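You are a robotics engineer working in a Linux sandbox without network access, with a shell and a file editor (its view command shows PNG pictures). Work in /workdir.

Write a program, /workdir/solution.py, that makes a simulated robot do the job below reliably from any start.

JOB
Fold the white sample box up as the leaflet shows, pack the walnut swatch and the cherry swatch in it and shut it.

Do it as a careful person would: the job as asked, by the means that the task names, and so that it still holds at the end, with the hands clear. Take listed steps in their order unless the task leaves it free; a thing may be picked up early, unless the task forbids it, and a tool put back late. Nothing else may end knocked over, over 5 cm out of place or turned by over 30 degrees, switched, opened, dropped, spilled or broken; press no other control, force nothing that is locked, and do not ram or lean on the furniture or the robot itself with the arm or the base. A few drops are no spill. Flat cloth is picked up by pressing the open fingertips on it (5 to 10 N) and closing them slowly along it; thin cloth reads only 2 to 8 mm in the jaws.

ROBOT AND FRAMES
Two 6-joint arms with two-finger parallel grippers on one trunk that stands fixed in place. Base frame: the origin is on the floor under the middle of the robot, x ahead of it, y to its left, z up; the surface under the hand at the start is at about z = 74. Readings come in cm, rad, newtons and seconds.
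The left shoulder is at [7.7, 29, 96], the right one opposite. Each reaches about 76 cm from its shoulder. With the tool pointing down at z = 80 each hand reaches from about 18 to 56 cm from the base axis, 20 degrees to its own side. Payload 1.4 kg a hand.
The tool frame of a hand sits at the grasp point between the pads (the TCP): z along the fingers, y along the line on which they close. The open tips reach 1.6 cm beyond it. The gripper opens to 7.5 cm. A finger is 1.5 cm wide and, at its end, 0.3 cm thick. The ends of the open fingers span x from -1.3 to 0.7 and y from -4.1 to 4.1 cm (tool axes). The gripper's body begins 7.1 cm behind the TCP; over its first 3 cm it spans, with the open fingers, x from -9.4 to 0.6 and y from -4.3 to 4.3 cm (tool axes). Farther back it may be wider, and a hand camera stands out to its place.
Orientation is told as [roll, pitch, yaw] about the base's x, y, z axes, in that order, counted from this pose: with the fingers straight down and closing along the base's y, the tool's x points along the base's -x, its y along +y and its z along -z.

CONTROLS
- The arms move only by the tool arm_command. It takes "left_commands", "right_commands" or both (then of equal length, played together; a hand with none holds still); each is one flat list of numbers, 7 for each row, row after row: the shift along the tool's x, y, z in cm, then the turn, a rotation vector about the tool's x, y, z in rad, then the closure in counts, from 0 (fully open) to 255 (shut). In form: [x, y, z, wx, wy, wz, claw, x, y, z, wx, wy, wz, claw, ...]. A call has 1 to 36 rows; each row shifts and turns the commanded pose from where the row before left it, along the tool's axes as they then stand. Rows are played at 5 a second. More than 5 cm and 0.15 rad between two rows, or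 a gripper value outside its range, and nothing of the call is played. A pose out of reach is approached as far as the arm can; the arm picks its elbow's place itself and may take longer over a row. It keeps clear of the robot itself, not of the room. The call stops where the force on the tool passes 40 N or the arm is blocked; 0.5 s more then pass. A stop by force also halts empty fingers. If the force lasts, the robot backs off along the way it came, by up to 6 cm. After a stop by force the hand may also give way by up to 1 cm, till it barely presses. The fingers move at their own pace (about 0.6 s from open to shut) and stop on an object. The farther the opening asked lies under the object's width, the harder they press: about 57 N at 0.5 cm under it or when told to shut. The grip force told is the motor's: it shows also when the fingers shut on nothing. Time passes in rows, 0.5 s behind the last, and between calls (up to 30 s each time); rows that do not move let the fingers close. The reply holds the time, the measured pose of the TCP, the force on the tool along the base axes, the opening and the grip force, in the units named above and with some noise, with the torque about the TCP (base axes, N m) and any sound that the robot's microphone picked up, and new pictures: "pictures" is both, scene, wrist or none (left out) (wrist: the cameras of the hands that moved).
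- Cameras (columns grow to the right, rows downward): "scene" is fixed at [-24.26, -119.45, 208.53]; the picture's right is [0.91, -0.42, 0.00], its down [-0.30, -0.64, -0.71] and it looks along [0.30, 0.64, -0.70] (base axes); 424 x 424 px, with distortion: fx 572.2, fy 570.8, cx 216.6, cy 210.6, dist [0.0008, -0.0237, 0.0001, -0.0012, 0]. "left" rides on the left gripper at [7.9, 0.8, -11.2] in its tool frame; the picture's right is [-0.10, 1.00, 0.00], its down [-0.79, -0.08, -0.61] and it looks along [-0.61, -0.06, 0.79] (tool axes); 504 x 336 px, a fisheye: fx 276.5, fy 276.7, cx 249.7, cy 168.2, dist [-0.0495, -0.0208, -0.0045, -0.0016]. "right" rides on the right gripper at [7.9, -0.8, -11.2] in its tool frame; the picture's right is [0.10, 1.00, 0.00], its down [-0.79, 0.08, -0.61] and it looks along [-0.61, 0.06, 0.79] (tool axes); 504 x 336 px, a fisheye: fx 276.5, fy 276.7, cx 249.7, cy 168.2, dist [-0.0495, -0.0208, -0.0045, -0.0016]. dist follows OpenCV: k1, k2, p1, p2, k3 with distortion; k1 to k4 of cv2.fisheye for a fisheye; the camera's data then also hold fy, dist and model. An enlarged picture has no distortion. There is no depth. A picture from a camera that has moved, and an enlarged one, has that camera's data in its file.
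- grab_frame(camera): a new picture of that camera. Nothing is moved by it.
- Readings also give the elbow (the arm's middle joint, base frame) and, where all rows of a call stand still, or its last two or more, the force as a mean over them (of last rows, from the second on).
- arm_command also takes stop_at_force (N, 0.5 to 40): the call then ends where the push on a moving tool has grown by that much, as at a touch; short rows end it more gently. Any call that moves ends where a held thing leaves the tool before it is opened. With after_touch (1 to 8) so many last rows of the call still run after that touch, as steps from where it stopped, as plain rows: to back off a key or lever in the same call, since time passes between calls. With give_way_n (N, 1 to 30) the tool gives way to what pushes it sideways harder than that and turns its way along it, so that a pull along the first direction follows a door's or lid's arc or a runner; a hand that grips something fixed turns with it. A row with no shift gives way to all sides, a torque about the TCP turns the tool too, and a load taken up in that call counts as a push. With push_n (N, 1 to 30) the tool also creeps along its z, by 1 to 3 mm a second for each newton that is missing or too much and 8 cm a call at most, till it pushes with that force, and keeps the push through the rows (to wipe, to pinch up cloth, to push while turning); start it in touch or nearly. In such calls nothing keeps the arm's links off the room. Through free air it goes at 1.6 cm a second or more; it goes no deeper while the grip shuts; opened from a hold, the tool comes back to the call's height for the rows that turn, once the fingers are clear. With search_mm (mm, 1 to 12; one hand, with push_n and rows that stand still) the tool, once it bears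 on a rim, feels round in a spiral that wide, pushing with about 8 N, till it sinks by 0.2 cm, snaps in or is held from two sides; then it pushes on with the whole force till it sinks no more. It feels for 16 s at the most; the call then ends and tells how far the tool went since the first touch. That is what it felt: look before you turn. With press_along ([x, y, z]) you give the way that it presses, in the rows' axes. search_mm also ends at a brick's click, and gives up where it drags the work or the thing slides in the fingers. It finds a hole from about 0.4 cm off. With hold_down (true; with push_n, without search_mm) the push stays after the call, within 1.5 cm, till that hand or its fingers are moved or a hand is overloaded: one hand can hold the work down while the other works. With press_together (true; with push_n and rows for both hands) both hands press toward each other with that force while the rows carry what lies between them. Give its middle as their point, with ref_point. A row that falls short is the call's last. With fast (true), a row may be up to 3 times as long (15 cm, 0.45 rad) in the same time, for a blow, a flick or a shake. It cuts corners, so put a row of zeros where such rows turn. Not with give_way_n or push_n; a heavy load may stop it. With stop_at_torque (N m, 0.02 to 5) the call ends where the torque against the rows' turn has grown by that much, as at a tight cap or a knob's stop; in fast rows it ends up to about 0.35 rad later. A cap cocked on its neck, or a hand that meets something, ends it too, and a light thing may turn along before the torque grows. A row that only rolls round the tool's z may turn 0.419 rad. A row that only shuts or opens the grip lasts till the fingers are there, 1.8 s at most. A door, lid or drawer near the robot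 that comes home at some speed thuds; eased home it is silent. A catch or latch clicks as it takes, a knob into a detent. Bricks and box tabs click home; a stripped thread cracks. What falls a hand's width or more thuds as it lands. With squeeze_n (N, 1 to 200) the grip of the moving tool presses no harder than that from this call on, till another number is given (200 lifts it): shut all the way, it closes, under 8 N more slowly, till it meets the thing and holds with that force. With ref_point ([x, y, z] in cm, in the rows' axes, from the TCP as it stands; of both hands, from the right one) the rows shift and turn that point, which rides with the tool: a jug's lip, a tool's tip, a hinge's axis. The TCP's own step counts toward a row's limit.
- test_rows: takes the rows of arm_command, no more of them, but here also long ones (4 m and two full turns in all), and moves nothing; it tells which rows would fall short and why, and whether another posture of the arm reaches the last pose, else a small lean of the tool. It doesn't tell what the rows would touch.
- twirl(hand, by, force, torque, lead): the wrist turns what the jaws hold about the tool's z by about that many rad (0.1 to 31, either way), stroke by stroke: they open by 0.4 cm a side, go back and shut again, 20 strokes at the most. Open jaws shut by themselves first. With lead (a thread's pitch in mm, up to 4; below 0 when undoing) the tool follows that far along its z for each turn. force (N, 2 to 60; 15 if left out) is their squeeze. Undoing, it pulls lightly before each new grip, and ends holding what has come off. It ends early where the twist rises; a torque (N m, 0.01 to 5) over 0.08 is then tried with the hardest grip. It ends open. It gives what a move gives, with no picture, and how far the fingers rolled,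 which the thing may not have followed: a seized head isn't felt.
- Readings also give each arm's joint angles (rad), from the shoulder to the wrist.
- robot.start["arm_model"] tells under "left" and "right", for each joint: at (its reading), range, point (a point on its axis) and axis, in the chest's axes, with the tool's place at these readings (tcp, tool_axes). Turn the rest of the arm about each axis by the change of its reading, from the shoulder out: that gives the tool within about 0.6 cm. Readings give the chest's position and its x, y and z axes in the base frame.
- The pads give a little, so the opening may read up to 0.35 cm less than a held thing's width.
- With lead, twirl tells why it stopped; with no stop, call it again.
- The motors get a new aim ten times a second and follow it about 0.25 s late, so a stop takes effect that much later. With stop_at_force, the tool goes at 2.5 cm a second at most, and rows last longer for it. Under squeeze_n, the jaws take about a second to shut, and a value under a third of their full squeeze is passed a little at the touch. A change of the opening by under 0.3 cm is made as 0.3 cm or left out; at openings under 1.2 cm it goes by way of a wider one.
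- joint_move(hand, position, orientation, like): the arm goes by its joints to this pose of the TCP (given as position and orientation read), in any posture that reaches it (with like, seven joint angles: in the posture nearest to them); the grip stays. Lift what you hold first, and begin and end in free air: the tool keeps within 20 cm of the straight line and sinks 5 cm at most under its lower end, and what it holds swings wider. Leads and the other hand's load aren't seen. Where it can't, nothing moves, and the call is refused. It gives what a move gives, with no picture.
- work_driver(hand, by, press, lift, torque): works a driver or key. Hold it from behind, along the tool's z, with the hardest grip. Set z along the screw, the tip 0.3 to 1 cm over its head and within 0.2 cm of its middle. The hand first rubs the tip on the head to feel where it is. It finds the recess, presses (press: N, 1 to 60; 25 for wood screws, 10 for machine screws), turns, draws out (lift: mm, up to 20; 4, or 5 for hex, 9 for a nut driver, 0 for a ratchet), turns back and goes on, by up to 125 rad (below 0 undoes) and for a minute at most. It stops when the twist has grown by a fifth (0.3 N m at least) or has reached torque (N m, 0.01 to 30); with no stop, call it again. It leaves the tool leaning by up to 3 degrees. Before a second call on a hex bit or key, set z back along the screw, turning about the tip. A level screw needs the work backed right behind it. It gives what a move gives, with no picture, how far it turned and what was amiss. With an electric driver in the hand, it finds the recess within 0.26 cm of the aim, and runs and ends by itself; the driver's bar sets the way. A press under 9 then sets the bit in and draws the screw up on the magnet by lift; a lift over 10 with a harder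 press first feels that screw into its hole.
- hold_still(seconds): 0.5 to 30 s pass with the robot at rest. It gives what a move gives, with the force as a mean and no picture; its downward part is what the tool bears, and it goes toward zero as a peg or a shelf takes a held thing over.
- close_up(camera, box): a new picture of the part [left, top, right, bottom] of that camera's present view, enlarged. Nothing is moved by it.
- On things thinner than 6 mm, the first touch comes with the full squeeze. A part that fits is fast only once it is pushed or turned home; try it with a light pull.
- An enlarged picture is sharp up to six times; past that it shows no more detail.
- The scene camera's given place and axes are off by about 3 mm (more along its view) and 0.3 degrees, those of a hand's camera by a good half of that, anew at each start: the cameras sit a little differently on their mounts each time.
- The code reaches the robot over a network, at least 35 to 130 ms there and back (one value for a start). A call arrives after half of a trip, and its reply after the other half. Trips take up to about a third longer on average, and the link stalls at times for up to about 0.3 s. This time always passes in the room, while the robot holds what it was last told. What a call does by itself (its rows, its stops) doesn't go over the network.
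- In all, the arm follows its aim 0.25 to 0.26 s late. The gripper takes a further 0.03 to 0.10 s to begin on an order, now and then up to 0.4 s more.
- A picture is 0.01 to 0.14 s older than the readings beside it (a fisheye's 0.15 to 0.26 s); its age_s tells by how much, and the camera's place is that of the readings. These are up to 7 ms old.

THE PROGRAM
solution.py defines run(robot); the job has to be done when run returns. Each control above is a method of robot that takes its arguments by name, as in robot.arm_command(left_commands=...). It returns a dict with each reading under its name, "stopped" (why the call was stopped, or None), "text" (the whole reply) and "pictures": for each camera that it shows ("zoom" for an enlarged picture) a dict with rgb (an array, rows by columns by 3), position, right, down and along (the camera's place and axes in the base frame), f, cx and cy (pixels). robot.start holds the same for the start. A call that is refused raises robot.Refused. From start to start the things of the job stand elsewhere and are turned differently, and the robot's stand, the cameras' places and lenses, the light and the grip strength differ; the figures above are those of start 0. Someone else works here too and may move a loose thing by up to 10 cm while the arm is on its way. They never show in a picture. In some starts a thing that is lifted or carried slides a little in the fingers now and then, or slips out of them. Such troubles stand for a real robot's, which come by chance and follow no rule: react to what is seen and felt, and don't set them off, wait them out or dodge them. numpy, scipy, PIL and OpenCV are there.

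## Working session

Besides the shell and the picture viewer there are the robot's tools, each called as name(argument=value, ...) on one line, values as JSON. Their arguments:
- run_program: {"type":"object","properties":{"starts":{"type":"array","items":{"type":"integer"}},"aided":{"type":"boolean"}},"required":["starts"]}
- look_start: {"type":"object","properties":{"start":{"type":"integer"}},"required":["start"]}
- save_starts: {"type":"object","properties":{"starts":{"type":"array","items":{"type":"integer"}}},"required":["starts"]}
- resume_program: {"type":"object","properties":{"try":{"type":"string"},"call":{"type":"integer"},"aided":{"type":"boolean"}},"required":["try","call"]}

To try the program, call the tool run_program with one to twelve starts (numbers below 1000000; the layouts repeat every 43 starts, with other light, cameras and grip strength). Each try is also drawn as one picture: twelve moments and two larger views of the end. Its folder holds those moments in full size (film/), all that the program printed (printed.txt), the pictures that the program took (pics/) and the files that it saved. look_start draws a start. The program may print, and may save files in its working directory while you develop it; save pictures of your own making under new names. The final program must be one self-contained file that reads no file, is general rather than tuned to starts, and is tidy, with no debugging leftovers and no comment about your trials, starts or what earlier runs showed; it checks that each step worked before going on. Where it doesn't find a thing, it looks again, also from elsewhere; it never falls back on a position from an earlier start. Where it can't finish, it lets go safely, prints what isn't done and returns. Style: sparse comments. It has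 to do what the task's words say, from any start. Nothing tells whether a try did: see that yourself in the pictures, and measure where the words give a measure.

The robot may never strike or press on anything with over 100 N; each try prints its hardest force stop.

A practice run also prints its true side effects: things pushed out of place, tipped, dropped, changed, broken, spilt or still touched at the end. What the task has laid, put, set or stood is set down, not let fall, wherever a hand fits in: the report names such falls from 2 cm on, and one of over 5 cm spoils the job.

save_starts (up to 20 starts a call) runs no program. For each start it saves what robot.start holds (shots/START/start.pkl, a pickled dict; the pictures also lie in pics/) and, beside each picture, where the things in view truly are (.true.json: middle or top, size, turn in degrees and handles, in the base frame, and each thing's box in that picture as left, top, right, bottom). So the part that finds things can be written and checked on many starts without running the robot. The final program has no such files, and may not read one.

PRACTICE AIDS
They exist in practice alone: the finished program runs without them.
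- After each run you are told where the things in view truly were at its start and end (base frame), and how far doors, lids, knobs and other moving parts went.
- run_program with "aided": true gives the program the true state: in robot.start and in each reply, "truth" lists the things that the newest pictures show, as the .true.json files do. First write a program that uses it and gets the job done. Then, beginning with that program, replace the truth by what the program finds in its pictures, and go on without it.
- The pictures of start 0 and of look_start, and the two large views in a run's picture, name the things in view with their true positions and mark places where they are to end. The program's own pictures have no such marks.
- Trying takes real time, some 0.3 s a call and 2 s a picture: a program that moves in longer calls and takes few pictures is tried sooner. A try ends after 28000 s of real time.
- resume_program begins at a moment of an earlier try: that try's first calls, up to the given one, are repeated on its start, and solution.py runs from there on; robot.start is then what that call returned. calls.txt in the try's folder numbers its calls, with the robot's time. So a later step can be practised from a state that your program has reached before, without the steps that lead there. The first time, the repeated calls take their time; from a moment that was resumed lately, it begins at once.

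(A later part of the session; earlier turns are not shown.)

```bash
cd /workdir && cat src/50_plan.py src/60_strokes.py
```

```text
# Planning

AMPLE = 1.5
OUTLINE = [0, 12, 24, 27, 32, 35, 36, 38, 41, 42, 44, 49]


def stacked(strokes):
    return Step(*(np.array([[step[i] for step in stroke] for stroke in strokes], float) for i in range(6)))


def card_room(steps, shapes, touched):
    """Clearance of the hand from the table and from the raised panels; its fingers may meet the touched ones."""
    balls = hand_at(steps.tcp, steps.R, steps.width)
    table = shapes[0].t[0, 2]
    room = (balls[..., 2] - balls[..., 3] - table)[..., HAND[:, 2] < -2].min((1, 2)) * 2
    for k, shape in enumerate(shapes):
        flat = [name for i, name in enumerate(NAMES) if shape.R[i, 2, 2] > 0.99 and abs(shape.t[i, 2] - table) < 2]
        here = balls[:, k % balls.shape[1]]
        room = np.minimum(room, np.minimum(shape.gap(here[:, ~FINGERS], flat),
                                           shape.gap(here[:, FINGERS], flat + list(touched)) + 0.5))
    return room


def apart(worker, holders, firm):
    """Gap between a working arm and each holding one; a rough pass leaves the likeliest for a fine one."""
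    rough = ball_gap(holders[0][:, OUTLINE], worker[0, 1::3][:, OUTLINE].reshape(-1, 4))
    near, gaps = np.argsort(-np.minimum(rough - 1.5, firm) - 0.01 * rough)[:20], np.full(len(rough), -1.0)
    gaps[near] = np.min([ball_gap(b[near], a[1::2].reshape(-1, 4)) for a, b in zip(worker, holders)], 0) - 0.8
    return gaps


class Task:
    """The ways of doing one stroke. stroke(shape, *option) gives its steps and the creases' angles at each."""

    def __init__(self, shape, stroke, options, touched=(), holds=(), held=(), liking=lambda *option: 0):
        self.stroke, self.options = stroke, list(options)
        strokes = [stroke(shape, *option) for option in self.options]
        shapes = [shape.folded(folds) for _, folds in strokes[0]]
        self.steps = stacked([[step for step, _ in s] for s in strokes])
        self.room = card_room(self.steps, shapes, touched)
        self.liking = np.array([liking(*option) for option in self.options])
        self.holds = None
        if holds:
            steps = stacked([[hold] for hold in holds])
            room = card_room(steps, shapes, held)
            self.holds, self.hold_room = Step(*(a[room > 0.3] for a in steps)), room[room > 0.3]


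Plan = namedtuple('Plan', 'merit arm option hold')


class Planner(Cell):

    def rate(self, arm, steps, room):
        """Merit of each stroke for this arm, and its balls as they stand and as they are commanded."""
        q, aim = arm.solve(steps)
        merit = np.minimum(room, 10 * np.minimum(arm.margin(q), arm.margin(aim)).min(1) - 0.3)
        good = np.flatnonzero(merit > 0)
        q, aim, width = q[good], aim[good], steps.width[good]
        (p, R), (to, To) = arm.fk(q)[:2], arm.fk(aim)[:2]
        twist = np.arccos(np.minimum((np.sum(R * To, (2, 3)) - 1) / 2, 1))
        strain = np.maximum(norm(to - p, axis=2) / 11.5, twist / 0.35)
        balls = np.stack([arm.balls(q, width), arm.balls(aim, width)])
        room = [8 * (1 - strain), block_gap(balls, *PLATFORM).min(0) - 0.5]
        room += [block_gap(balls[0], *block) - 0.5 for block in self.things.values()]
        return good, np.minimum(np.min(room, (0, 2), initial=AMPLE), merit[good]), balls

    def plan(self, task, R=np.eye(3), t=ZERO, hands=HANDS):
        """The best way to do a task, were the box first moved by (R, t)."""
        best, score = Plan(-1, None, None, None), -np.inf
        for arm in (self.arms[hand] for hand in hands):
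            good, merit, balls = self.rate(arm, task.steps.moved(R, t), task.room)
            if task.holds and merit.max(initial=0) > 0:
                ways, firm, bodies = self.rate(self.other(arm), task.holds.moved(R, t), task.hold_room)
            for i in np.argsort(-merit - task.liking[good])[:16]:
                value, hold = merit[i], None
                if value <= 0 or value + task.liking[good[i]] <= score:
                    continue
                if task.holds:
                    if not len(ways):
                        break
                    both = np.minimum(firm, apart(balls[:, i], bodies[:, :, 0], firm))
                    j = np.argmax(both - 0.5 * task.holds.R[ways, 0, 2, 2])
                    value, hold = min(value, both[j]), Step(*(a[ways[j], 0] for a in task.holds))
                if value > 0 and value + task.liking[good[i]] > score:
                    best, score = Plan(value, arm, task.options[good[i]], hold), value + task.liking[good[i]]
        return best


# Strokes: each gives a list of (step, creases' angles there)

MOMENT = 17.0  # N cm that it takes to bend a long crease
WALL = 4.72
LENGTH = {'side': WALL, 'inner': 4.34, 'tuck': 3.87, 'wing': 3.9}
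PRESSING = {True: ((146, 9, 254), (152, 13, 259), (158, 17, 263), (164, 21, 267), (168, 25, 268)),
            False: ((152, 6, 239), (163, 7, 248), (172, 9, 257), (175, 12, 260))}  # angle, force, its direction


class Across:
    """A hand set across a crease of the base, its inner finger towards the base."""
    INNER, OUTER = -1, 1

    def __init__(self, shape, name, along, body, pitch):
        i = NAMES.index(name)
        R, t = shape.R[PARENT[i]], shape.t[PARENT[i]]
        self.origin = R @ (CREASE[i] + along * np.abs(HINGE[i])) + t
        self.out, self.axis, self.up = R @ WAY[i], R @ HINGE[i], R[:, 2]
        yaw = bearing(self.axis * body)
        self.R = down(yaw, pitch, yaw)
        self.spread = np.sign(self.out @ self.R[:, 1]) * V / 2
        self.tip = lowest(self.R)

    def ray(self, degrees):
        return np.cos(rad(degrees)) * self.out + np.sin(rad(degrees)) * self.up

    def on(self, r, degrees, off=CARD / 2):
        """A point on the outer face of the flap."""
        return self.origin + r * self.ray(degrees) + off * self.ray(degrees - 90)

    def step(self, finger, at, width, roll=0, force=ZERO, torque=ZERO):
        return Step(at, turn(self.axis, roll) @ self.R, self.tip + finger * width * self.spread, width, force, torque)


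def nip(shape, name, along, body, pitch):
    """One finger pins the crease while the other grips the flat flap's edge, and the hand rolls."""
    hand, length = Across(shape, name, along, body, pitch), LENGTH[name.split()[-1]]
    at, width = hand.on(-0.6, 0, -CARD), length + 1.5
    steps = [hand.step(hand.INNER, at + height * Z, width, -2.5) for height in (2.5, 0.7, 0)]
    steps.append(hand.step(hand.INNER, at, width, -2.5, -26 * Z, -4 * width * hand.axis))
    for roll in np.linspace(6, 37, 5):
        steps.append(hand.step(hand.INNER, at, length + 0.4, roll, -22 * Z, MOMENT * hand.axis))
    steps += [hand.step(hand.INNER, at, width + 0.3, 30, -8 * Z), hand.step(hand.INNER, at + 0.5 * Z, OPEN, 15),
              hand.step(hand.INNER, at + 4 * Z, OPEN, 0)]
    return [(step, {}) for step in steps]


def sweep(shape, name, along, body, pitch, leans):
    """The outer finger's pad carries a slightly raised flap up and over, and presses it down."""
    hand, first, kind = Across(shape, name, along, body, pitch), shape.angle(name), name.split()[-1]
    length, moment = LENGTH[kind], MOMENT * (1 if kind == 'side' else 0.75)
    depth = np.clip(length * np.sin(rad(first)) - 0.2, 0.6, 1.4)

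    def posture(degrees):
        return np.interp(degrees, [30, 80], [5, 3]), -np.interp(degrees, [30, 110], leans)

    def carrying(degrees, load, away=0.0):
        width, roll = posture(degrees)
        if degrees < 90 + roll:
            at, r = hand.on(length, degrees) - depth * hand.ray(90 + roll), length
        else:
            at, r = hand.on(length - 1.3, degrees), length - 1.3
        grip = np.interp(degrees, [25, 65], [4, 0]) * (load > 0)
        force = load * moment / r * hand.ray(degrees + 90) - grip * hand.ray(degrees)
        return hand.step(hand.OUTER, at + away * hand.out, width, roll, force), {name: degrees}

    before, after = carrying(first, 0, 1.2), carrying(65, 0, 0.6)
    steps = [(before[0].raised(2.5), before[1]), before, carrying(first, 0, -0.2), carrying(first, 0.2)]
    steps += [carrying(first + f * (141 - first), min(1, 0.4 + 3 * f)) for f in np.linspace(0, 1, 10)[1:]]
    for degrees, press, way in PRESSING[kind == 'side']:
        steps.append((hand.step(hand.OUTER, hand.on(length - 1.0, degrees), *posture(degrees), press * hand.ray(way)),
                      {name: degrees}))
    return steps + [carrying(140, 0.3), carrying(105, 0.3), after, (after[0].raised(4), after[1])]


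def pressing(shape, spots, press):
    """Ways for a hand to press on the card with both fingertips."""
    for (name, u, v), yaw, pitch in product(spots, range(0, 360, 30), (-40, -28, -14, 0, 14, 28)):
        yaw = yaw + bearing(shape.R[0, :, 0])
        R = down(yaw, pitch, yaw)
        yield Step(shape.at(name, u, v, CARD), R, lowest(R), OPEN, -press * Z)


def leaning(shape, spots, press, away):
    """Ways for a hand to press on the card with shut fingers while it leans out of the other one's way."""
    for (name, u, v), yaw, lean, aside in product(spots, range(0, 360, 45), (20, 35), (-35, 0, 35)):
        R = down(yaw + bearing(shape.R[0, :, 0]), lean, bearing(-away) + aside)
        yield Step(shape.at(name, u, v, CARD), R, lowest(R), 0.0, -press * Z)


def pinching(shape, name, places, press):
    """Ways for a hand to hold a wall upright by its faces."""
    for along, body, pitch in product(places, (1, -1), (-40, -30, -20, -10, 0, 12, 24)):
        hand = Across(shape, name, along, body, pitch)
        yield hand.step(0, hand.on(1.7, 86, 0), 4.5, -4, -press * Z)


def fold_ear(shape, name, body, lean):
    """One fingertip sweeps an ear round to its side wall. The hand turns so that no slanted flank of the finger
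    meets the ear's top edge, which would push the wall over instead. Last it sets the wall upright again."""
    i = NAMES.index(name)
    side, first = NAMES[PARENT[i]], min(shape.angle(name), 0)
    way, inwards = shape.R[0] @ WAY[i], -shape.R[0] @ WAY[PARENT[i]]
    origin, sense = shape.at('base', CREASE[PARENT[i], 0], CREASE[i, 1], 1.4), cross(way, inwards)[2]
    slant = WALL * np.cos(rad(min(shape.angle(side), 88)))

    def finger(degrees, off, push=0.0, r=4.3):
        ray, ahead = (np.cos(a) * way + np.sin(a) * inwards for a in rad([degrees, degrees + 90]))
        turned = np.interp(degrees, [-45, 0, 90, 165], [-10, 25, 55, 90] if body > 0 else [0, 40, 45, 0])
        width = np.interp(degrees, [0, 90], [6.5, 3.5])
        R = down(bearing(body * way) + sense * turned, lean, bearing(-way))
        step = Step(origin + r * ray - off * ahead, R, TIP - sense * body * width / 2 * V, width, push * ahead)
        return step, {name: degrees, side: 86}

    def wall(outside, height, push=0.0):
        R, at = down(bearing(body * way), lean, bearing(-way)), origin - 2 * way - outside * inwards + height * Z
        return Step(at, R, TIP - sense * body * 2.5 * V, 5.0, push * inwards), {name: 90, side: 86}

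    before, after = finger(first, slant + 1.6), finger(125, 1.2)
    steps = [finger(degrees, 0.5, 1.7) for degrees in (first * 0.7 + 10, 30 + first / 3, 60, 95, 125, 152)]
    steps += [finger(175, 0.5, 2.0, 3.9), finger(150, 0.8), after, (after[0].raised(5), after[1])]
    steps += [wall(2.2, 5), wall(2.2, 2), wall(0.1, 2, 2.0), wall(1.5, 2), wall(1.5, 5.5)]
    return [(before[0].raised(5), before[1]), before, *steps]


def on_inner(shape, along, front, top, inner, inset):
    """A point on the outer face of the inner wall, the way into that face, and the creases' angles."""
    folds = {'front': front, 'top': top, 'inner': inner}
    folded = shape.folded(folds)
    return folded.at('inner', along, -17.88 + inset, 0), folded.axes('inner')[:, 2], folds


def raise_front(shape, along, body, pitch):
    """The outer pad carries the front flap up, stands it against the ears and bends its top over."""
    hand, lean, width = Across(shape, 'front', along, body, pitch), 25, 4.5
    first = np.array([shape.angle(name) for name in ('front', 'top', 'inner')])
    depth = np.clip((on_inner(shape, along, *first, 0)[0][2] - shape.t[0, 2]) / np.cos(rad(lean)), 0.3, 1.3)

    def carrying(angles, push, grip=0.0, away=0.0):
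        at, into, folds = on_inner(shape, along, *angles, 0 if sum(angles) < 90 - lean else 1.2)
        chord = unit(at - hand.origin)
        if sum(angles) < 90 - lean:
            at, into = at - depth * hand.ray(90 - lean), cross(hand.axis, chord)
        return hand.step(hand.OUTER, at + away * hand.out, width, -lean, push * into - grip * chord), folds

    before, after, bent = carrying(first, 0, away=1.2), carrying((48, 38, first[2]), 0, away=0.6), first[1:] + [7, 11]
    steps = [(before[0].raised(2.5), before[1]), before, carrying(first, 0, away=-0.2)]
    steps += [carrying((first[0] + f * (90 - first[0]), *bent), 2.4, grip)
              for f, grip in ((0.08, 2.5), (0.2, 2), (0.35, 1), (0.55, 0), (0.78, 0), (1, 0))]
    steps += [carrying((94, top, first[2] + 20), 5.5) for top in (25, 50, 72)]
    return steps + [carrying((80, 50, bent[1]), 1.5), carrying((62, 40, first[2]), 0.5), after, (after[0].raised(3), after[1])]


def roll_front(shape, along, body, pitch):
    """The inner finger rolls the flap over the ears and down; the outer one follows and backs the front wall."""
    hand = Across(shape, 'front', along, body, pitch)
    first = [shape.angle(name) for name in ('front', 'top', 'inner')]

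    def rolling(front, top, inner, push, off, width=6.0, lean=15, back=0.0):
        at, into, folds = on_inner(shape, along, front, top, inner, 1.2)
        return hand.step(hand.INNER, at - off * into, width, -lean, push * into - back * hand.out), folds

    before = rolling(*first, 0, 1.6)
    steps = [(before[0].raised(3), before[1]), before, rolling(70, first[1] + 5, first[2] + 3, 1.5, 0.3)]
    steps += [rolling(*s) for s in ((88, 48, 22, 3, 0.2), (94, 60, 29, 5, 0.1, 5.5), (93, 74, 33, 5.5, 0, 4.6, 15, 2),
                                    (93, 86, 37, 6, 0, 4.2, 12, 5), (93, 90, 50, 6, 0, 3.6, 8, 7))]
    folds = {'front': 90, 'top': 90, 'inner': 70}
    low = [hand.step(hand.OUTER, hand.on(r, 90), width, -lean, -press * Z - 2 * hand.out)
           for r, width, lean, press in ((1.4, 3.7, 3, 9), (0.2, 3.7, 0, 12), (0.3, 3.7, 0, 0))]
    shut = hand.step(0, hand.on(0.4, 90, -0.4), 1.0)
    return steps + [(step, folds) for step in (*low, shut, shut._replace(width=3.5), shut._replace(width=3.5).raised(6))]


def on_lid(shape, along, lid, back=None):
    """The blank with its lid swung to an angle, the back wall leading, and the creases' angles."""
    back = min(max(lid - 9, lid * 0.6), 90) if back is None else back
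    folds = {'back': back, 'lid': lid - back}
    return shape.folded(folds), folds


def raise_lid(shape, wing, lean):
    """A light pinch on a wing, which pivots between the pads, carries the lid up until the back wall stands."""
    v = shape.R[0, :, 1]

    def carrying(degrees, push=0.0, width=0.0, away=0.0):
        folded, folds = on_lid(shape, 0, degrees)
        R = down(bearing(-v), np.interp(degrees, [25, 98], [0, lean]), bearing(v))
        at = folded.at(wing, np.sign(CREASE[NAMES.index(wing), 0]) * 11.1, 21.3) - away * R[:, 2]
        return Step(at, R, TIP, width, push * folded.axes('lid')[:, 2]), folds

    steps = [carrying(0, 0, 3, 4), carrying(0, 0, 3), carrying(0)]
    steps += [carrying(degrees, min(degrees / 25, 1.5)) for degrees in (10, 25, 40, 55, 70, 85, 99)]
    return steps + [carrying(75, 0.5), carrying(48), carrying(48, 0, 3), carrying(48, 0, 3, 5)]


def shut_lid(shape, along, yaw, lean):
    """Shut fingers swing the lid over till the tuck meets the front wall, and then press it home."""
    v, first = shape.R[0, :, 1], shape.angle('back') + shape.angle('lid')
    R = down(bearing(v) + yaw, lean, bearing(-v))

    def carrying(degrees, push, away=0.0):
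        folded, folds = on_lid(shape, along, degrees, shape.angle('back') if degrees == first else None)
        at = folded.at('lid', along, np.interp(degrees, [65, 150], [26.6, 25]), -0.3)
        under = folded.at('lid', along, 28.2, 0) + 1.8 * R[:, 2] + 0.8 * v
        at = at + np.interp(degrees, [60, 85], [1, 0]) * (under - at)
        return Step(at + away * v, R, TIP, 0.0, push * folded.axes('lid')[:, 2]), folds

    before = carrying(first, 0, 1.5)
    steps = [(before[0].raised(5), before[1]), before]
    steps += [carrying(first + f * (156 - first), min(3 * f, 1.2)) for f in np.linspace(0, 1, 9)]
    steps += [carrying(167, 2), carrying(175, 3), carrying(180, 6), carrying(180, 16)]
    return steps + [(steps[-1][0].raised(h), steps[-1][1]) for h in (0, 5)]


def guiding(shape):
    """Ways for shut fingers to push the tuck in over the front wall."""
    v = shape.R[0, :, 1]
    for along, yaw, lean in product((-3, 0, 3), range(0, 360, 30), (30, 42)):
        yield Step(shape.at('base', along, -6.6, 5.9), down(bearing(v) + yaw, lean, bearing(v)), TIP, 0.0)


SWATCH = np.array([11, 4.8, 1.7])


def carry(middle, yaw, goal, goal_yaw, body, pitch, flip):
    """Take a swatch by its long sides and set it down elsewhere."""
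    steps = []
    for at, angle, widths in ((middle, yaw + body, (OPEN, OPEN, 4.8, 4.8)), (goal, goal_yaw + flip, (4.8, 4.8, 5.7, 5.7))):
        R = down(angle, pitch, angle)
        low = at - 0.5 * Z + 0.9 * np.sin(rad(pitch)) * heading(angle)
        steps += [Step(low + h * Z, R, lowest(R), w) for h, w in zip((8, 0, 0, 8), widths)]
    return [(step, {}) for step in steps]
```

```bash
cd /workdir && cat src/70_hands.py dev/dbg.py dev/tasks.py
```

```text
# Carrying strokes out

class Hands(Planner):

    def go(self, arm, steps, **options):
        if not self.play({arm: [(arm.solve(step)[1], step.width) for step in steps]}, **options):
            raise Trouble(f'the {arm.hand} arm was stopped')

    def reach(self, arm, step, wait=1):
        """Bring a hand to a step through free air; the other hand makes way if it has to."""
        q, other = arm.solve(step)[0], self.other(arm)
        if not other.holding and self.room(arm, q, step.width, self.other_balls(arm)) < 2:
            self.park(other)
        self.travel(arm, q, step.width, wait)

    def park(self, arm):
        self.travel(arm, arm.ik(np.array([29, 42 * arm.side, 91.0]), down(0)), wait=0)

    def hold(self, arm, step):
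        """Press on the card; a step above the table pinches a wall first."""
        pinch = step.at[2] > self.table + 1
        near = step.raised(0 if pinch else 0.7)
        self.reach(arm, step.raised(4.5 if pinch else 2), wait=0)
        self.go(arm, [near], wait=1)
        self.settle(arm, arm.solve(near)[0], 0.4)
        arm.holding = step
        if pinch:
            self.grip(arm, 0, wait=0, squeeze_n=30)
            step = step._replace(at=arm.where(step.point), width=np.float64(0))
        self.go(arm, [step.raised(0), step], pace=2)

    def let_go(self, *arms):
        paths = {}
        for arm in arms:
            if arm.holding:
                step, arm.holding = arm.holding, None
                step = step._replace(at=arm.where(step.point))
                rest, clear = (arm.solve(step.raised(h))[0] for h in (0, 4.5 if step.at[2] > self.table + 1 else 2.5))
                paths[arm] = [(rest, None), (rest, step.width), (rest, None), (clear, None)]
        if paths:
            self.play(paths, pace=3, squeeze_n=200)

    def follow(self, strokes, gain=0.7, pace=2.5, **options):
        """Take steps one by one, adding to their loads what the last ones turned out to lack."""
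        extra = {arm: 0 for arm in strokes}
        for steps in zip(*strokes.values()):
            paths = {arm: [(arm.solve(step)[1] + extra[arm], step.width)] for arm, step in zip(strokes, steps)}
            if not self.play(paths, pace=pace, **options):
                raise Trouble('an arm was stopped')
            for arm, step in zip(strokes, steps):
                lag = step.at - arm.where(step.point)
                self.trace(arm, step, lag, extra[arm])
                if step.force[2] < -6 and lag[2] < 0.5:
                    step = step._replace(at=step.at - lag[2] * Z)
                extra[arm] = 0.7 * extra[arm] + gain * (arm.solve(step)[0] - arm.q)
                strain = norm(arm.fk(arm.q + extra[arm])[0] - arm.fk(arm.q)[0])
                extra[arm] *= 4 / max(strain, 4)

    def prepare(self, task, hands=HANDS):
        """Set the holding hand, bring the working one to its first step and look; gives it and its steps."""
        plan = self.plan(task, hands=hands)
        if plan.merit <= 0:
            raise Trouble('out of reach')
        arm, other = plan.arm, self.other(plan.arm)
        first = task.stroke(self.box.shape(), *plan.option)[0][0]
        q = arm.solve(task.steps._make(a[task.options.index(plan.option)] for a in task.steps))[1]
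        clear = self.room(arm, q, OPEN, self.other_balls(arm)).min() > 0.5
        self.let_go(arm, *([] if clear and plan.hold else [other]))
        if plan.hold and not other.holding:
            self.hold(other, plan.hold)
        elif not clear:
            self.park(other)
        self.reach(arm, first, wait=2)
        self.box.may_have_moved(0.3, 1)
        self.trace_plan(plan, self.look(arm))
        return arm, [step for step, _ in task.stroke(self.box.shape(), *plan.option)]

    def slide(self, goal, angle):
        """Drag the blank towards a place, with both hands if it is to be turned by an angle as well."""
        shape = self.box.shape()
        centre, flat = shape.t[0], [name for i, name in enumerate(NAMES) if shape.R[i, 2, 2] > 0.998]
        spots = [(name, u, v) for name, v in (('base', -4), ('base', 0), ('base', 4), ('front', -10.5), ('inner', -15.5),
                                              ('lid', 16), ('lid', 23)) for u in (-5, 0, 5) if name in flat]

        def rated(arm, way, angle, width, press):
            shares = np.linspace(0, 1, 2 + int(max(norm(way) / 4, abs(angle) / 10)))
            strokes = []
            for (name, u, v), yaw, pitch in product(spots, range(-90, 91, 30), (0, 14, 28, 40)):
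                arm_of = shape.at(name, u, v, CARD) - centre
                path = np.array([centre + f * way + turn(Z, f * angle) @ arm_of for f in shares])
                pull = unit(np.gradient(path, axis=0))
                R = down(yaw, pitch, yaw)
                strokes.append([Step(at, R, lowest(R), width, press * (0.4 * d * (f > 0) - Z))
                                for at, d, f in zip(path, pull, shares)])
            steps = stacked(strokes)
            good, merit, balls = self.rate(arm, steps, card_room(Step(*(a[:, :1] for a in steps)), [shape], ()))
            merit = merit - 0.3 * (1 + steps.R[good, 0, 2, 2])
            order = [i for i in np.argsort(-merit) if merit[i] > 0.2]
            return [(merit[i], strokes[good[i]], balls[1, i]) for i in order]

        way, strokes = (goal - centre) * [1, 1, 0], None
        if abs(angle) > 4:
            left, right = ({tuple(c[1][0].at): c for c in rated(arm, way, angle, 0, 8)[::-1]}.values()
                           for arm in self.arms.values())
            pairs = [(min(a[0], b[0], 1) + min(span, 30) / 20, a, b) for a, b in product(left, right)
                     if (span := norm(a[1][0].at - b[1][0].at)) > 16]
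            for _, a, b in sorted(pairs, key=lambda pair: -pair[0]):
                if min(map(ball_gap, a[2], b[2])) > 1.5:
                    strokes = dict(zip(self.arms.values(), (a[1], b[1])))
                    break
        for share in (1, 0.6, 0.3):
            if strokes is None:
                angle = 0
                ways = [(c[0] - 0.02 * norm(c[1][0].at - centre), arm, c[1])
                        for arm in self.arms.values() for c in rated(arm, share * way, 0, 5, 9)]
                if ways:
                    strokes, way = dict([max(ways, key=lambda w: w[0])[1:]]), share * way
        if strokes is None:
            raise Trouble('the blank is out of reach')
        for arm, steps in strokes.items():
            other, q = self.other(arm), arm.solve(stacked([steps]))[1][0]
            if other not in strokes and self.room(arm, q, 5, self.other_balls(arm)).min() < 2:
                self.park(other)
            self.hold(arm, steps[0])
        self.follow({arm: steps[1:] for arm, steps in strokes.items()}, pace=1)
        before = np.array([steps[0].at for steps in strokes.values()])
        after = np.array([arm.where(steps[0].point) for arm, steps in strokes.items()])
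        self.let_go(*strokes)
        angle = (bearing(after[-1] - after[0]) - bearing(before[-1] - before[0]) + 180) % 360 - 180
        self.box.x[:2] = (after.mean(0) + turn(Z, angle) @ (centre - before.mean(0)))[:2]
        self.box.x[5] += rad(angle)
        self.box.may_have_moved(1.0, 4)


import pickle, os, sys, time
np.set_printoptions(precision=2, suppress=True, linewidth=170)
SHORT = {'left side': 'near side', 'right side': 'far side', 'left front ear': 'near front ear', 'right front ear': 'far front ear',
         'left back ear': 'near back ear', 'right back ear': 'far back ear', 'front wall': 'front', 'wall top': 'top', 'inner wall': 'inner',
         'back wall': 'back', 'lid': 'lid', 'lid flap': 'tuck', 'left lid wing': 'near wing', 'right lid wing': 'far wing'}
ABBR = {n: ''.join(w[0] for w in n.split()).upper() if ' ' in n else n for n in NAMES}
def truth(rep): return {t['name'].replace('white sample box ', ''): t for t in rep.get('truth', [])}
def true_angles(rep): return {SHORT[n]: t['now'] for n, t in truth(rep).items() if n in SHORT}
class Counted:
    def __init__(s, robot, n=0): s.r = robot; s.n = n; s.start = robot.start; s.Refused = robot.Refused
    def __getattr__(s, k):
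        f = getattr(s.r, k)
        def g(*a, **kw):
            s.n += 1; rep = f(*a, **kw)
            if k == 'arm_command':
                odd = [l for l in rep['text'].split('\n') if not l.startswith(('time_s', 'left_', 'right_', 'chest', 'left joints', 'right joints', 'stops so far'))]
                if odd: log('   !!', ' | '.join(odd)[:300])
            return rep
        return g
def log(*a):
    with open('log.txt', 'a') as f: print(*a, file=f)
def local(c, p): s = c.box.shape(); return s.R[0].T @ (p - s.t[0])
def st(c, tag='', arm=None, point=TIP):
    t = truth(c.reply).get('white sample box'); T = true_angles(c.reply)
    a = ' '.join('%s=%.0f' % (ABBR[k], T[k]) for k in NAMES if k in T and abs(T[k]) > 1.5)
    s = ''
    if arm: s = '%s %s w%.2f F%s' % (arm.hand[0], local(c, arm.where(point)).round(1), arm.width, np.round(c.box.shape().R[0].T @ arm.force).astype(int))
    log('#%d' % c.robot.n, tag, s, a, t and (*t['centre'], t['yaw'], t['tilt']))
def cheat(c, angles=True):
    """Take the box state from the truth."""
    T = truth(c.reply); t = T['white sample box']
    c.box.x[:2] = t['centre'][:2]
    if abs(deg(c.box.x[5]) - t['yaw']) > 0.6: c.box.x[5] = rad(t['yaw'])
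    if angles:
        for k, v in true_angles(c.reply).items(): c.box.x[6 + NAMES.index(k)] = rad(v)
def draw(c, view, name=None):
    im = view.rgb[..., ::-1].copy(); shape = c.box.shape()
    idx, face, P, uv, n = view.across(shape, *shape.seen(view.eye))
    good = dict(zip(*view.matched)) if hasattr(view, 'matched') else {}
    for i, p in zip(idx, uv): cv2.circle(im, tuple(int(v * 16) for v in p), 14, (0, 200, 0) if good.get(i) else (0, 0, 255), -1, cv2.LINE_AA, 4)
    if name: cv2.imwrite(name, im)
    return im
def keep(c, name):
    r = c.robot; c.robot = None; c.n = r.n
    pickle.dump(c.__dict__ | {'arms': {h: a.__dict__ | {'holding': a.holding and tuple(a.holding)} for h, a in c.arms.items()}, 'box': {k: v for k, v in c.box.__dict__.items() if k != 'arms'}}, open('state_%d.pkl' % r.n, 'wb'))
    c.robot = r; log('KEEP', name, 'call', r.n)
def restore(path, robot=None, cls=None):
    d = pickle.load(open(path, 'rb')); cls = cls or Cell
    c = cls.__new__(cls); c.__dict__.update(d); c.arms = {}
    for h, v in d['arms'].items(): a = Arm.__new__(Arm); a.__dict__.update(Arm(pickle.load(open('/workdir/shots/11/start.pkl', 'rb')), h).__dict__ if 'links' not in v else {}); a.__dict__.update({k: x for k, x in v.items() if k != 'range' or 'links' in v}); c.arms[h] = a; a.holding = a.holding and Step(*a.holding)
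    c.box = Tracker.__new__(Tracker); c.box.__dict__.update(d['box']); c.box.arms = c.arms
    if robot: c.robot = Counted(robot, d['n']); c.take(robot.start)
    return c
def side_shot(c, P, r=8):
    pic = c.scene; M = np.array([pic['right'], pic['down'], pic['along']]); q = M @ (P - pic['position'])
    u, v, w = pic['f'] * q[0] / q[2] + pic['cx'], pic['f'] * q[1] / q[2] + pic['cy'], r * pic['f'] / q[2]
    c.robot.close_up(camera='scene', box=[int(max(0, u - w)), int(max(0, v - w)), int(min(424, u + w)), int(min(424, v + w))])
def begin(robot, cls=None):
    c = (cls or Cell)(Counted(robot)); c.scene = {k: v for k, v in robot.start['pictures']['scene'].items() if k != 'rgb'}
    cheat(c); return c
def park(c, arm):
    c.travel(arm, arm.ik(np.array([28, 46 * arm.side, 92.]), down(0)))
def calibrate(c):
    S = c.box.shape()
    for h in HANDS:
        arm = c.arms[h]; park(c, c.other(arm))
        for u, v, z, yaw, lean, to in ((2, 4, 16, 0, 15, 0), (-2, -4, 10, -90, 20, -90), (-6, 6, 8, 50, 25, 0), (0, 2, 12, -45, 0, 0)):
            s = arm.side
            q = arm.ik(S.at('base', u, v * s, z), down(yaw * s, lean, to * s))
            if arm.margin(q) < 0.05 or c.room(arm, q, None, c.other_balls(arm)) < 1: log('skip'); continue
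            c.travel(arm, q, wait=2); t = time.time(); sh = c.look(arm)
            log(h, '%.2f' % sh, c.box.x[:3], deg(c.box.x[5]).round(2), deg(arm.offset), '%.1fs' % (time.time() - t))
ALONG = {'inner': (-2.4, -1.2, 0, 1.2, 2.4), 'side': (-5.5, -3, 0, 3, 5.5), 'wing': (19.3, 21, 22.8, 24.5), 'tuck': (-5.5, -3, 0, 3, 5.5)}
def t_nip(S, name):
    al = ALONG[name.split()[-1]]
    return Task(S, lambda s, *o: nip(s, name, *o), product(al, (1, -1), (-28, -14, 0, 14, 28)), [name], liking=lambda a, b, p: -abs(p) / 40 - abs(a - np.mean(al)) / 50)
def t_sweep(S, name):
    s = 1 if 'far' in name else -1
    if 'side' in name: holds = pressing(S, [('base', s * u, v) for u in (-5, -1.5) for v in (-6, -3, 0, 3, 6)], 25)
    elif 'wing' in name: holds = pressing(S, [('lid', s * u, v) for u in (-5, -1.5) for v in (17, 19.5, 22, 25)], 20)
    else: holds = pressing(S, [('lid', u, v) for u in (-4.5, 0, 4.5) for v in (16, 18)], 20)
    return Task(S, lambda sh, *o: sweep(sh, name, *o), product(ALONG[name.split()[-1]], (1, -1), (-28, -14, 0, 14, 28), ((0, 0), (12, 12), (12, 32))), [name], holds, liking=lambda a, b, p, l: -abs(p) / 60 + l[0] / 40)
def t_ear(S, name):
    e = 1 if 'back' in name else -1; side = name.split()[0] + ' side'
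    opts = [(1, p) for p in (5, 15, 24)] + [(-1, p) for p in (18, 25, 32)]
    return Task(S, lambda sh, *o: fold_ear(sh, name, *o), opts, [name, side], pressing(S, [('base', u, -e * v) for u in (-4, 0, 4) for v in (2, 6, 10)], 16),
                liking=lambda b, p: 0.2 * b - abs(p - 20) / 100)
FRONT = ['front', 'top', 'inner']
def t_raise(S):
    return Task(S, raise_front, product((-2.2, 0, 2.2), (1, -1), (-28, -14, 0, 14, 28)), FRONT, leaning(S, [('base', 0, v) for v in (3, 5.5)], 25, S.R[0, :, 1]), liking=lambda a, b, p: -abs(p) / 60 - abs(a) / 20)
def t_roll(S):
    return Task(S, roll_front, product((-2.2, 0, 2.2), (1, -1), (-28, -14, 0, 14, 28)), FRONT + ['near front ear', 'far front ear'], leaning(S, [('base', 0, v) for v in (3, 5.5)], 25, S.R[0, :, 1]), liking=lambda a, b, p: -abs(p) / 60 - abs(a) / 20)
LIDDED = ['lid', 'tuck', 'back']
def t_lift(S, leans=(27, 35)):
    return Task(S, raise_lid, product(('near wing', 'far wing'), leans), ['near wing', 'far wing'], leaning(S, [('base', u, v) for u in (-5, 0, 5) for v in (-2, 1.5)], 14, -S.R[0, :, 1]))
def t_shut(S):
    return Task(S, shut_lid, product((-3, 0, 3), range(-90, 91, 30), (28, 40)), LIDDED, guiding(S), FRONT + LIDDED, liking=lambda a, y, l: l / 50 - abs(a) / 20)
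def t_carry(S, middle, yaw, u):
    goal = S.at('base', u, 0.2, CARD + 0.85)
    return Task(S, lambda s, *o: carry(middle, yaw, goal, bearing(S.R[0, :, 1]), *o), product((0, 180), (-24, -12, 0, 12, 24, 36), (0, 180)), liking=lambda b, p, f: -abs(p) / 30)
```

```bash
cd /workdir && cat dev/ops.py dev/e28.py dev/e25.py dev/e26.py dev/e27.py dev/maps.py dev/env.py dev/dry.py mk.sh lg.sh
```

```text
DRY = 'dry' in os.getcwd()
class Dev(Hands):
    def trace(c, arm, step, lag, extra):
        B = c.box.shape().R[0]; _, _, pts, ax = arm.fk(arm.q); at = arm.where(step.point)
        F = np.linalg.lstsq(cross(ax, at - pts) / np.array([70, 130, 100, 10, 10, 10])[:, None], (arm.aim - arm.reading) * SERVO / [70, 130, 100, 10, 10, 10], rcond=None)[0]
        T = true_angles(c.reply); t = truth(c.reply).get('white sample box')
        if getattr(c, 'verbose', 0): log('    %s at %s lag %s F %s ff %s w%.1f' % (arm.hand[0], local(c, at).round(1), (lag @ B).round(1), (F @ B).round(0), (step.force @ B).round(0), arm.width), ' '.join('%s=%.0f' % (ABBR[k], T[k]) for k in getattr(c, 'watch', ()) if k in T), t and (*t['centre'][:2], t['yaw']))
    def trace_plan(c, plan, share):
        h = plan.hold
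        log('  plan', plan.arm.hand, plan.option, 'merit %.2f' % plan.merit, h and (local(c, h.at).round(0), round(bearing(-h.R[:, 0])), round(deg(np.arcsin(h.R[2, 0])))), 'look %.2f' % share, c.box.x[:2], '%.1f' % deg(c.box.x[5]))
        assert DRY or share > 0.4
    def sync(c, name=None, guess=None):
        T = true_angles(c.reply)
        if DRY: T = {name: guess} if name else {}
        for k, v in T.items(): c.box.expect(k, v, 1.5 if abs(v) > 1 else 0)
    def view(c, arm=None):
        S = c.box.shape(); arm = arm or c.arms['left']
        for z, lean in ((13, 10), (11, 25), (9, 35)):
            step = Step(S.at('base', -1, 4 * arm.side, z), down(-30 * arm.side, lean, -30 * arm.side))
            q = arm.solve(step)[0]
            if arm.margin(q) > 0.05 and c.room(arm, q) > 0.5: break
        c.reach(arm, step, wait=2); sh = c.look(arm); t = truth(c.reply)['white sample box']
        log('  view %.2f' % sh, c.box.x[:2], '%.1f' % deg(c.box.x[5]), t['centre'][:2], t['yaw']); assert DRY or sh > 0.4
    def place(c, x, y, yaw):
        c.watch = ()
        for _ in range(3):
            if norm(c.box.x[:2] - [x, y]) < 1.2 and abs(yaw - deg(c.box.x[5])) < 5: return
            c.slide(np.array([x, y, 0.]), yaw - deg(c.box.x[5])); log('  slid', c.box.x[:2], '%.1f' % deg(c.box.x[5])); c.view()
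    def do_nip(c, name):
        arm, steps = c.prepare(t_nip(c.box.shape(), name))
        c.go(arm, steps[1:2], wait=1); c.settle(arm, arm.solve(steps[1])[0])
        c.go(arm, steps[2:4], pace=2); c.grip(arm, 0, wait=1, squeeze_n=18); st(c, 'shut', arm, steps[4].point)
        shift = (arm.where(steps[4].point) - steps[4].at) * [1, 1, 0]
        steps = [s._replace(at=s.at + shift) for s in steps]
        c.go(arm, [s._replace(width=s.width) for s in steps[4:9]], pace=3) if DRY else c.play({arm: [(arm.solve(s)[1], 0) for s in steps[4:9]]}, pace=3)
        st(c, 'up', arm, steps[4].point); assert not c.reply['stopped']
        c.go(arm, steps[9:], pace=3, wait=1, squeeze_n=200); st(c, 'nip done'); c.sync(name, 15)
    def do_sweep(c, name):
        c.watch = [name] + ([name.split()[0] + e for e in (' front ear', ' back ear')] if 'side' in name else ['back', 'lid'])
        arm, steps = c.prepare(t_sweep(c.box.shape(), name))
        c.go(arm, steps[1:2], wait=1); c.settle(arm, arm.solve(steps[1])[0]); c.go(arm, steps[2:3])
        c.follow({arm: steps[3:-4]})
        c.go(arm, steps[-4:], pace=3); c.let_go(c.other(arm)); st(c, 'sweep done'); c.sync(name, 75)
    def do_ear(c, name, tidy):
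        c.watch = [name, name.split()[0] + ' side']
        arm, steps = c.prepare(t_ear(c.box.shape(), name))
        c.go(arm, steps[1:2], wait=1); c.settle(arm, arm.solve(steps[1])[0])
        c.follow({arm: steps[2:9]}, gain=0.5)
        c.go(arm, steps[9:12], pace=3); st(c, 'ear')
        if tidy:
            c.go(arm, steps[12:14], pace=3); c.follow({arm: steps[14:15] * 2}); c.go(arm, steps[15:], pace=3)
        c.let_go(c.other(arm)); st(c, 'ear done'); c.sync(name, 90)
    def do_raise(c):
        c.watch = FRONT + ['near front ear', 'far front ear', 'near side', 'far side']
        arm, steps = c.prepare(t_raise(c.box.shape()))
        c.go(arm, steps[1:2], wait=1); c.settle(arm, arm.solve(steps[1])[0]); c.go(arm, steps[2:3])
        c.follow({arm: steps[3:-4]}, gain=0.5)
        c.go(arm, steps[-4:], pace=3); st(c, 'raise done'); c.sync('front', 50); assert c.box.angle('front') > 30
        if DRY: c.sync('top', 40)
    def do_roll(c):
        c.watch = FRONT + ['near front ear', 'far front ear', 'near side', 'far side']
        arm, steps = c.prepare(t_roll(c.box.shape()))
        c.go(arm, steps[1:2], wait=1); c.settle(arm, arm.solve(steps[1])[0])
        c.follow({arm: steps[2:-3]}, gain=0.5)
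        c.play({arm: [(arm.solve(steps[-3])[1], 0)]}, wait=4, squeeze_n=25); st(c, 'pinched', arm)
        for S in (35, 50, 200):
            if arm.width > 1.15: c.grip(arm, 0, wait=5, squeeze_n=S); st(c, 'pinched %d' % S, arm)
        c.go(arm, steps[-2:-1], wait=1, squeeze_n=200); st(c, 'opened', arm)
        c.go(arm, steps[-1:], pace=3); c.let_go(c.other(arm)); st(c, 'roll done'); c.sync('front', 90)
    def do_lift(c):
        c.watch = LIDDED
        arm, steps = c.prepare(t_lift(c.box.shape()))
        c.go(arm, steps[1:2], wait=1); c.settle(arm, arm.solve(steps[1])[0]); c.go(arm, steps[2:4], pace=2)
        c.follow({arm: steps[4:-5]}, gain=0.4)
        c.go(arm, steps[-5:], pace=2.5, wait=2); c.let_go(c.other(arm)); st(c, 'lift done'); c.sync('back', 42)
    def do_pack(c, name, u):
        t = truth(c.robot.r.start if name not in truth(c.reply) else c.reply).get(name) or c.known[name]
        task = t_carry(c.box.shape(), np.array(t['centre']) + 0.05 * Z, t['yaw'], u); plan = c.plan(task); arm = plan.arm
        steps = [s for s, _ in task.stroke(None, *plan.option)]; log('  carry', plan.arm.hand, plan.option, plan.merit)
        c.reach(arm, steps[0]); c.go(arm, [steps[1].raised(2)], wait=1); c.settle(arm, arm.solve(steps[1].raised(2))[0]); c.go(arm, steps[1:2], pace=2, wait=1)
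        c.grip(arm, 0, wait=0, squeeze_n=30); st(c, 'gripped', arm)
        c.play({arm: [(arm.solve(steps[3].raised(2))[0], None)]}, pace=3)
        o = c.other(arm); q = arm.solve(steps[4])[0]
        if c.room(arm, q, 5, c.other_balls(arm)) < 3: c.park(o)
        c.travel(arm, q, None); c.settle(arm, q)
        c.play({arm: [(arm.solve(steps[5]._replace(force=-3 * Z))[1], None)]}, pace=2, wait=1); st(c, 'down', arm)
        c.go(arm, [steps[6], steps[6]], wait=1, squeeze_n=200); c.go(arm, steps[7:]); log('  ', truth(c.reply).get(name))
    def do_shut(c):
        c.watch = LIDDED + ['near wing', 'far wing']
        task = t_shut(c.box.shape()); plan = c.plan(task); arm = plan.arm; o = c.other(arm); h = plan.hold
        steps = [s for s, _ in task.stroke(c.box.shape(), *plan.option)]
        c.reach(arm, steps[0], wait=2); c.box.may_have_moved(0.3, 1); c.trace_plan(plan, c.look(arm))
        S = c.box.shape(); along = local(c, h.at)[0]; g = lambda v, z: h._replace(at=S.at('base', along, v, z))
        c.reach(o, g(-10.5, 7)); c.go(o, [g(-9.6, 2.2)], wait=1); c.settle(o, o.solve(g(-9.6, 2.2))[0]); c.go(o, [g(-8.8, 2.2)]); st(c, 'stop', o)
        steps = [s for s, _ in task.stroke(S, *plan.option)]
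        c.go(arm, steps[1:2], wait=1); c.follow({arm: steps[2:11]}, gain=0.4)
        c.go(o, [g(-9.8, 2.2), g(-9.5, 5.9)], wait=1); c.settle(o, o.solve(g(-9.5, 5.9))[0]); st(c, 'guide', o)
        c.follow({arm: steps[11:12]}); c.follow({o: [g(-7.6, 5.9), g(-6.6, 5.9)]}); st(c, 'pushed', o)
        c.follow({arm: steps[12:13]}); c.go(o, [g(-9.5, 6.3), g(-12, 9)])
        c.follow({arm: steps[13:15]}); keep(c, 'pressed'); c.go(arm, steps[15:], pace=2, wait=3); st(c, 'shut done')
def run(robot):
    c = restore('/workdir/runs/052_start11/state_521.pkl', robot, Dev); c.verbose = 1
    c.known = {'walnut swatch': {'centre': [37.3, -25.7, 74.8], 'yaw': -38}, 'cherry swatch': {'centre': [58.8, -20.7, 74.8], 'yaw': 63}}
    c.do_lift(); keep(c, 'lifted'); assert c.box.angle('back') > 20
    c.do_pack('cherry swatch', 3.7); c.do_pack('walnut swatch', -3.7); keep(c, 'packed')
    c.do_shut(); keep(c, 'shut')
def run(robot):
    c = restore('/workdir/runs/046_start11/state_325.pkl', robot, Dev)
    def show(tag, arm):
        T = true_angles(c.reply); a = [T[k] for k in FRONT]
        log('#%d' % c.robot.n, tag, local(c, arm.where()).round(1), 'w%.2f' % arm.width, np.round(arm.force), a, '%.1f' % sum(a), truth(c.reply)['white sample box']['centre'][:2])
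        return a[1] > 82
    S = c.box.shape(); arm = c.arms['right']; hand = Across(S, 'front', 0, -1, 14)
    def mid(z, w, F=0): return hand.step(0, hand.on(z, 90, -0.4), w, 0, -F * Z)
    c.go(arm, [mid(5.5, 3.5), mid(1.3, 3.5)], pace=2, wait=1); c.settle(arm, arm.solve(mid(1.3, 3.5))[0]); show('in', arm)
    for sq, F in ((6, 0), (6, 8), (12, 0), (12, 14), (25, 0), (25, 26), (6, 10)):
        c.play({arm: [(arm.solve(mid(1.3, 1.0, F))[1], 0)]}, pace=1.5, wait=4, squeeze_n=sq)
        if show('S%d F%d' % (sq, F), arm): break
        if F: c.go(arm, [mid(1.3, 2.0), mid(1.3, 2.0)], wait=1); show('  open', arm)
    c.go(arm, [mid(1.3, 3.5)], wait=1, squeeze_n=200); c.go(arm, [mid(6.5, 3.5)], wait=1); show('out', arm); keep(c, 'x')
def run(robot):
    c = restore('/workdir/runs/049_start11/state_340.pkl', robot, Dev)
    def show(tag, arm):
        T = true_angles(c.reply); a = [T[k] for k in FRONT + ['far side', 'near side']]
        log('#%d' % c.robot.n, tag, local(c, arm.where()).round(1), 'w%.2f' % arm.width, np.round(arm.force), a, truth(c.reply)['white sample box']['centre'][:2])
    c.box.may_have_moved(0.5, 1); c.sync(); arm = c.arms['right']; log('look', c.look(arm), c.box.x[:2])
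    S = c.box.shape(); hand = Across(S, 'front', 0, -1, 14)
    def top(h, F=0): return hand.step(0, hand.on(4.95 + h, 90, -0.6), 0.0, 0, -F * Z)
    c.go(arm, [top(1.5), top(0.7)], pace=2, wait=2); c.settle(arm, arm.solve(top(0.7))[0], 0.15); show('over', arm)
    for F in (5, 10, 16, 24, 30):
        c.go(arm, [top(0, F)], pace=1.5, wait=2); show('F%d' % F, arm)
    c.go(arm, [top(0), top(3)], pace=3, wait=1); show('out', arm); c.sync(); keep(c, 'seated')
    c.place(37, -10, 0); st(c); keep(c, 'placed')
    c.do_nip('far wing'); assert c.box.angle('far wing') > 8
    c.do_sweep('far wing'); keep(c, 'far wing')
def run(robot):
    c = restore('/workdir/runs/051_start11/state_438.pkl', robot, Dev)
    c.place(42.5, -9, -2); keep(c, 'placed')
    c.do_nip('near wing'); assert c.box.angle('near wing') > 8
    c.do_sweep('near wing'); keep(c, 'near wing')
    c.do_nip('tuck'); assert c.box.angle('tuck') > 8
    c.do_sweep('tuck'); keep(c, 'tuck')
exec(open('dev/env.py').read()); exec(open('dev/tasks.py').read())
class R0: start=pickle.load(open('shots/11/start.pkl','rb'))
c=Planner(R0); S0=Shape(np.eye(3),74*Z,np.zeros(len(NAMES)))
def maps(tasks, yaws=(-30,0,30), xs=range(44,27,-2), ys=range(24,-21,-4)):
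    print('y from',ys[0],'to',ys[-1],'step',ys[1]-ys[0],'| yaws',yaws)
    for nm,task in tasks.items():
        t=time.time(); print(nm)
        for x in xs:
            print(x,' | '.join(''.join((lambda p: '.' if p.merit<=0 else (p.arm.hand[0] if p.merit<0.8 else p.arm.hand[0].upper()))(c.plan(task,turn(Z,w),np.array([x,y,0.]))) for y in ys) for w in yaws))
        print('  %.0f ms a plan'%(1000*(time.time()-t)/len(xs)/len(ys)/len(yaws)))
def why(task, x, y, yaw, top=6):
    R, t = turn(Z, yaw), np.array([x, y, 0.]); rows = []
    for arm in c.arms.values():
        steps = task.steps.moved(R, t); q, aim = arm.solve(steps)
        m = 10 * np.minimum(arm.margin(q), arm.margin(aim)) - 0.3
        (p, Rr), (to, To) = arm.fk(q)[:2], arm.fk(aim)[:2]
        tw = np.arccos(np.minimum((np.sum(Rr * To, (2, 3)) - 1) / 2, 1)); sn = 8 * (1 - np.maximum(norm(to - p, axis=2) / 11.5, tw / 0.35))
        pl = np.minimum(block_gap(arm.balls(q, steps.width), *PLATFORM), block_gap(arm.balls(aim, steps.width), *PLATFORM)) - 0.5
        for i, o in enumerate(task.options):
            k = m[i].argmin(); lim = np.minimum(np.minimum(q[i, k], aim[i, k]) - arm.range[:, 0], arm.range[:, 1] - np.maximum(q[i, k], aim[i, k])).argmin()
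            rows.append((min(task.room[i], m[i].min(), sn[i].min(), pl[i].min()), arm.hand, o, 'card %.1f joint %.1f (step %d j%d) strain %.1f (%d) platform %.1f' % (task.room[i], m[i].min(), k, lim, sn[i].min(), sn[i].argmin(), pl[i].min())))
    for r in sorted(rows, key=lambda r: -r[0])[:top]: print('%.2f' % r[0], *r[1:])
    print('plan', c.plan(task, R, t).merit, 'holds', task.holds and len(task.holds.at))
UP={'near side':90,'far side':90,'near front ear':90,'far front ear':90,'near back ear':90,'far back ear':90}
import glob, json
for f in sorted(glob.glob('/workdir/src/[0-8]*.py')) + ['/workdir/dev/dbg.py']: exec(compile(open(f).read(), f, 'exec'))
from mont import mont
def loadpic(png):
    d=json.load(open(png[:-4]+'.json')); d={k:(np.array(v) if isinstance(v,list) else v) for k,v in d.items()}
    d['rgb']=cv2.imread(png)[...,::-1].copy(); return d
# kinematic dry run of solution.py:  python3 - START|RUNDIR/state.pkl < dev/dry.py
import sys, os, runpy, pickle, json, glob, numpy as np
os.makedirs('/tmp/dry', exist_ok=True); os.chdir('/tmp/dry')
if os.path.exists('log.txt'): os.remove('log.txt')
G = runpy.run_path('/workdir/solution.py'); globals().update({k: G[k] for k in ('Arm', 'rv', 'down', 'Rotation', 'read_pose', 'restore')})
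class Fake:
    class Refused(Exception): pass
    def __init__(s, arg):
        if arg.isdigit():
            s.start = pickle.load(open(f'/workdir/shots/{arg}/start.pkl', 'rb'))
            d = json.load(open(glob.glob(f'/workdir/shots/{arg}/pics/*scene.true.json')[0])); s.start['truth'] = d if isinstance(d, list) else d['things']
            s.arms = {h: Arm(s.start, h) for h in ('left', 'right')}
        else:
            c = restore('/workdir/runs/' + arg); s.start = c.reply; s.arms = c.arms
        s.rep = dict(s.start); s.pose = {h: a.aim_pose for h, a in s.arms.items()}; s.q = {h: a.aim for h, a in s.arms.items()}
    def arm_command(s, **k):
        s.rep = dict(s.rep, stopped=None, text='')
        for h, a in s.arms.items():
            rows = np.reshape(k.get(h + '_commands', []), (-1, 7)); p, R = s.pose[h]
            assert len(rows) <= 36
            for r in rows:
                assert np.linalg.norm(r[:3]) <= 5 and np.linalg.norm(r[3:6]) <= 0.15 and 0 <= r[6] <= 255, r
                p, R = p + R @ r[:3], R @ rv(r[3:6]); s.q[h] = a.ik(p, R)
                if a.margin(s.q[h] + a.offset) < 0: s.rep['text'] = 'LIMIT %s %s' % (h, s.q[h].round(2))
                s.rep[h + '_gripper_width'] = 7.5 * (1 - r[6] / 255)
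            s.pose[h] = p, R; j = np.zeros(7); j[a.joints] = s.q[h]
            s.rep[h + '_joint angles'] = j; s.rep[h + '_position'] = p; s.rep[h + '_orientation'] = Rotation.from_matrix(R @ down()).as_euler('xyz')
        s.rep['text'] = s.rep['text'] or 'time_s'
        return s.rep
    def joint_move(s, **k): return s.rep
    def hold_still(s, **k): return s.rep
    def close_up(s, camera, box):
        p, R = s.pose.get(camera, s.pose['left'])
        return {'pictures': {'zoom': dict(rgb=np.full((504, 504, 3), 99, np.uint8), f=117., cx=252, cy=252, position=p + R @ [7.9, 0, -11.2], right=R @ [0, 1, 0], down=R @ [-.79, 0, -.613], along=R @ [-.613, 0, .79])}}
try: G['run'](Fake(sys.argv[1]))
finally:
    L = open('log.txt').read().split('\n') if os.path.exists('log.txt') else []
    print(len(L), 'lines;', *[l for l in L if 'LIMIT' in l or 'margin' in l][:8], sep='\n')
cat src/[0-8]*.py dev/dbg.py "$@" > solution.py
cat $(ls -d runs/* | tail -1)/log.txt | sed "s/, 74.1//"
```

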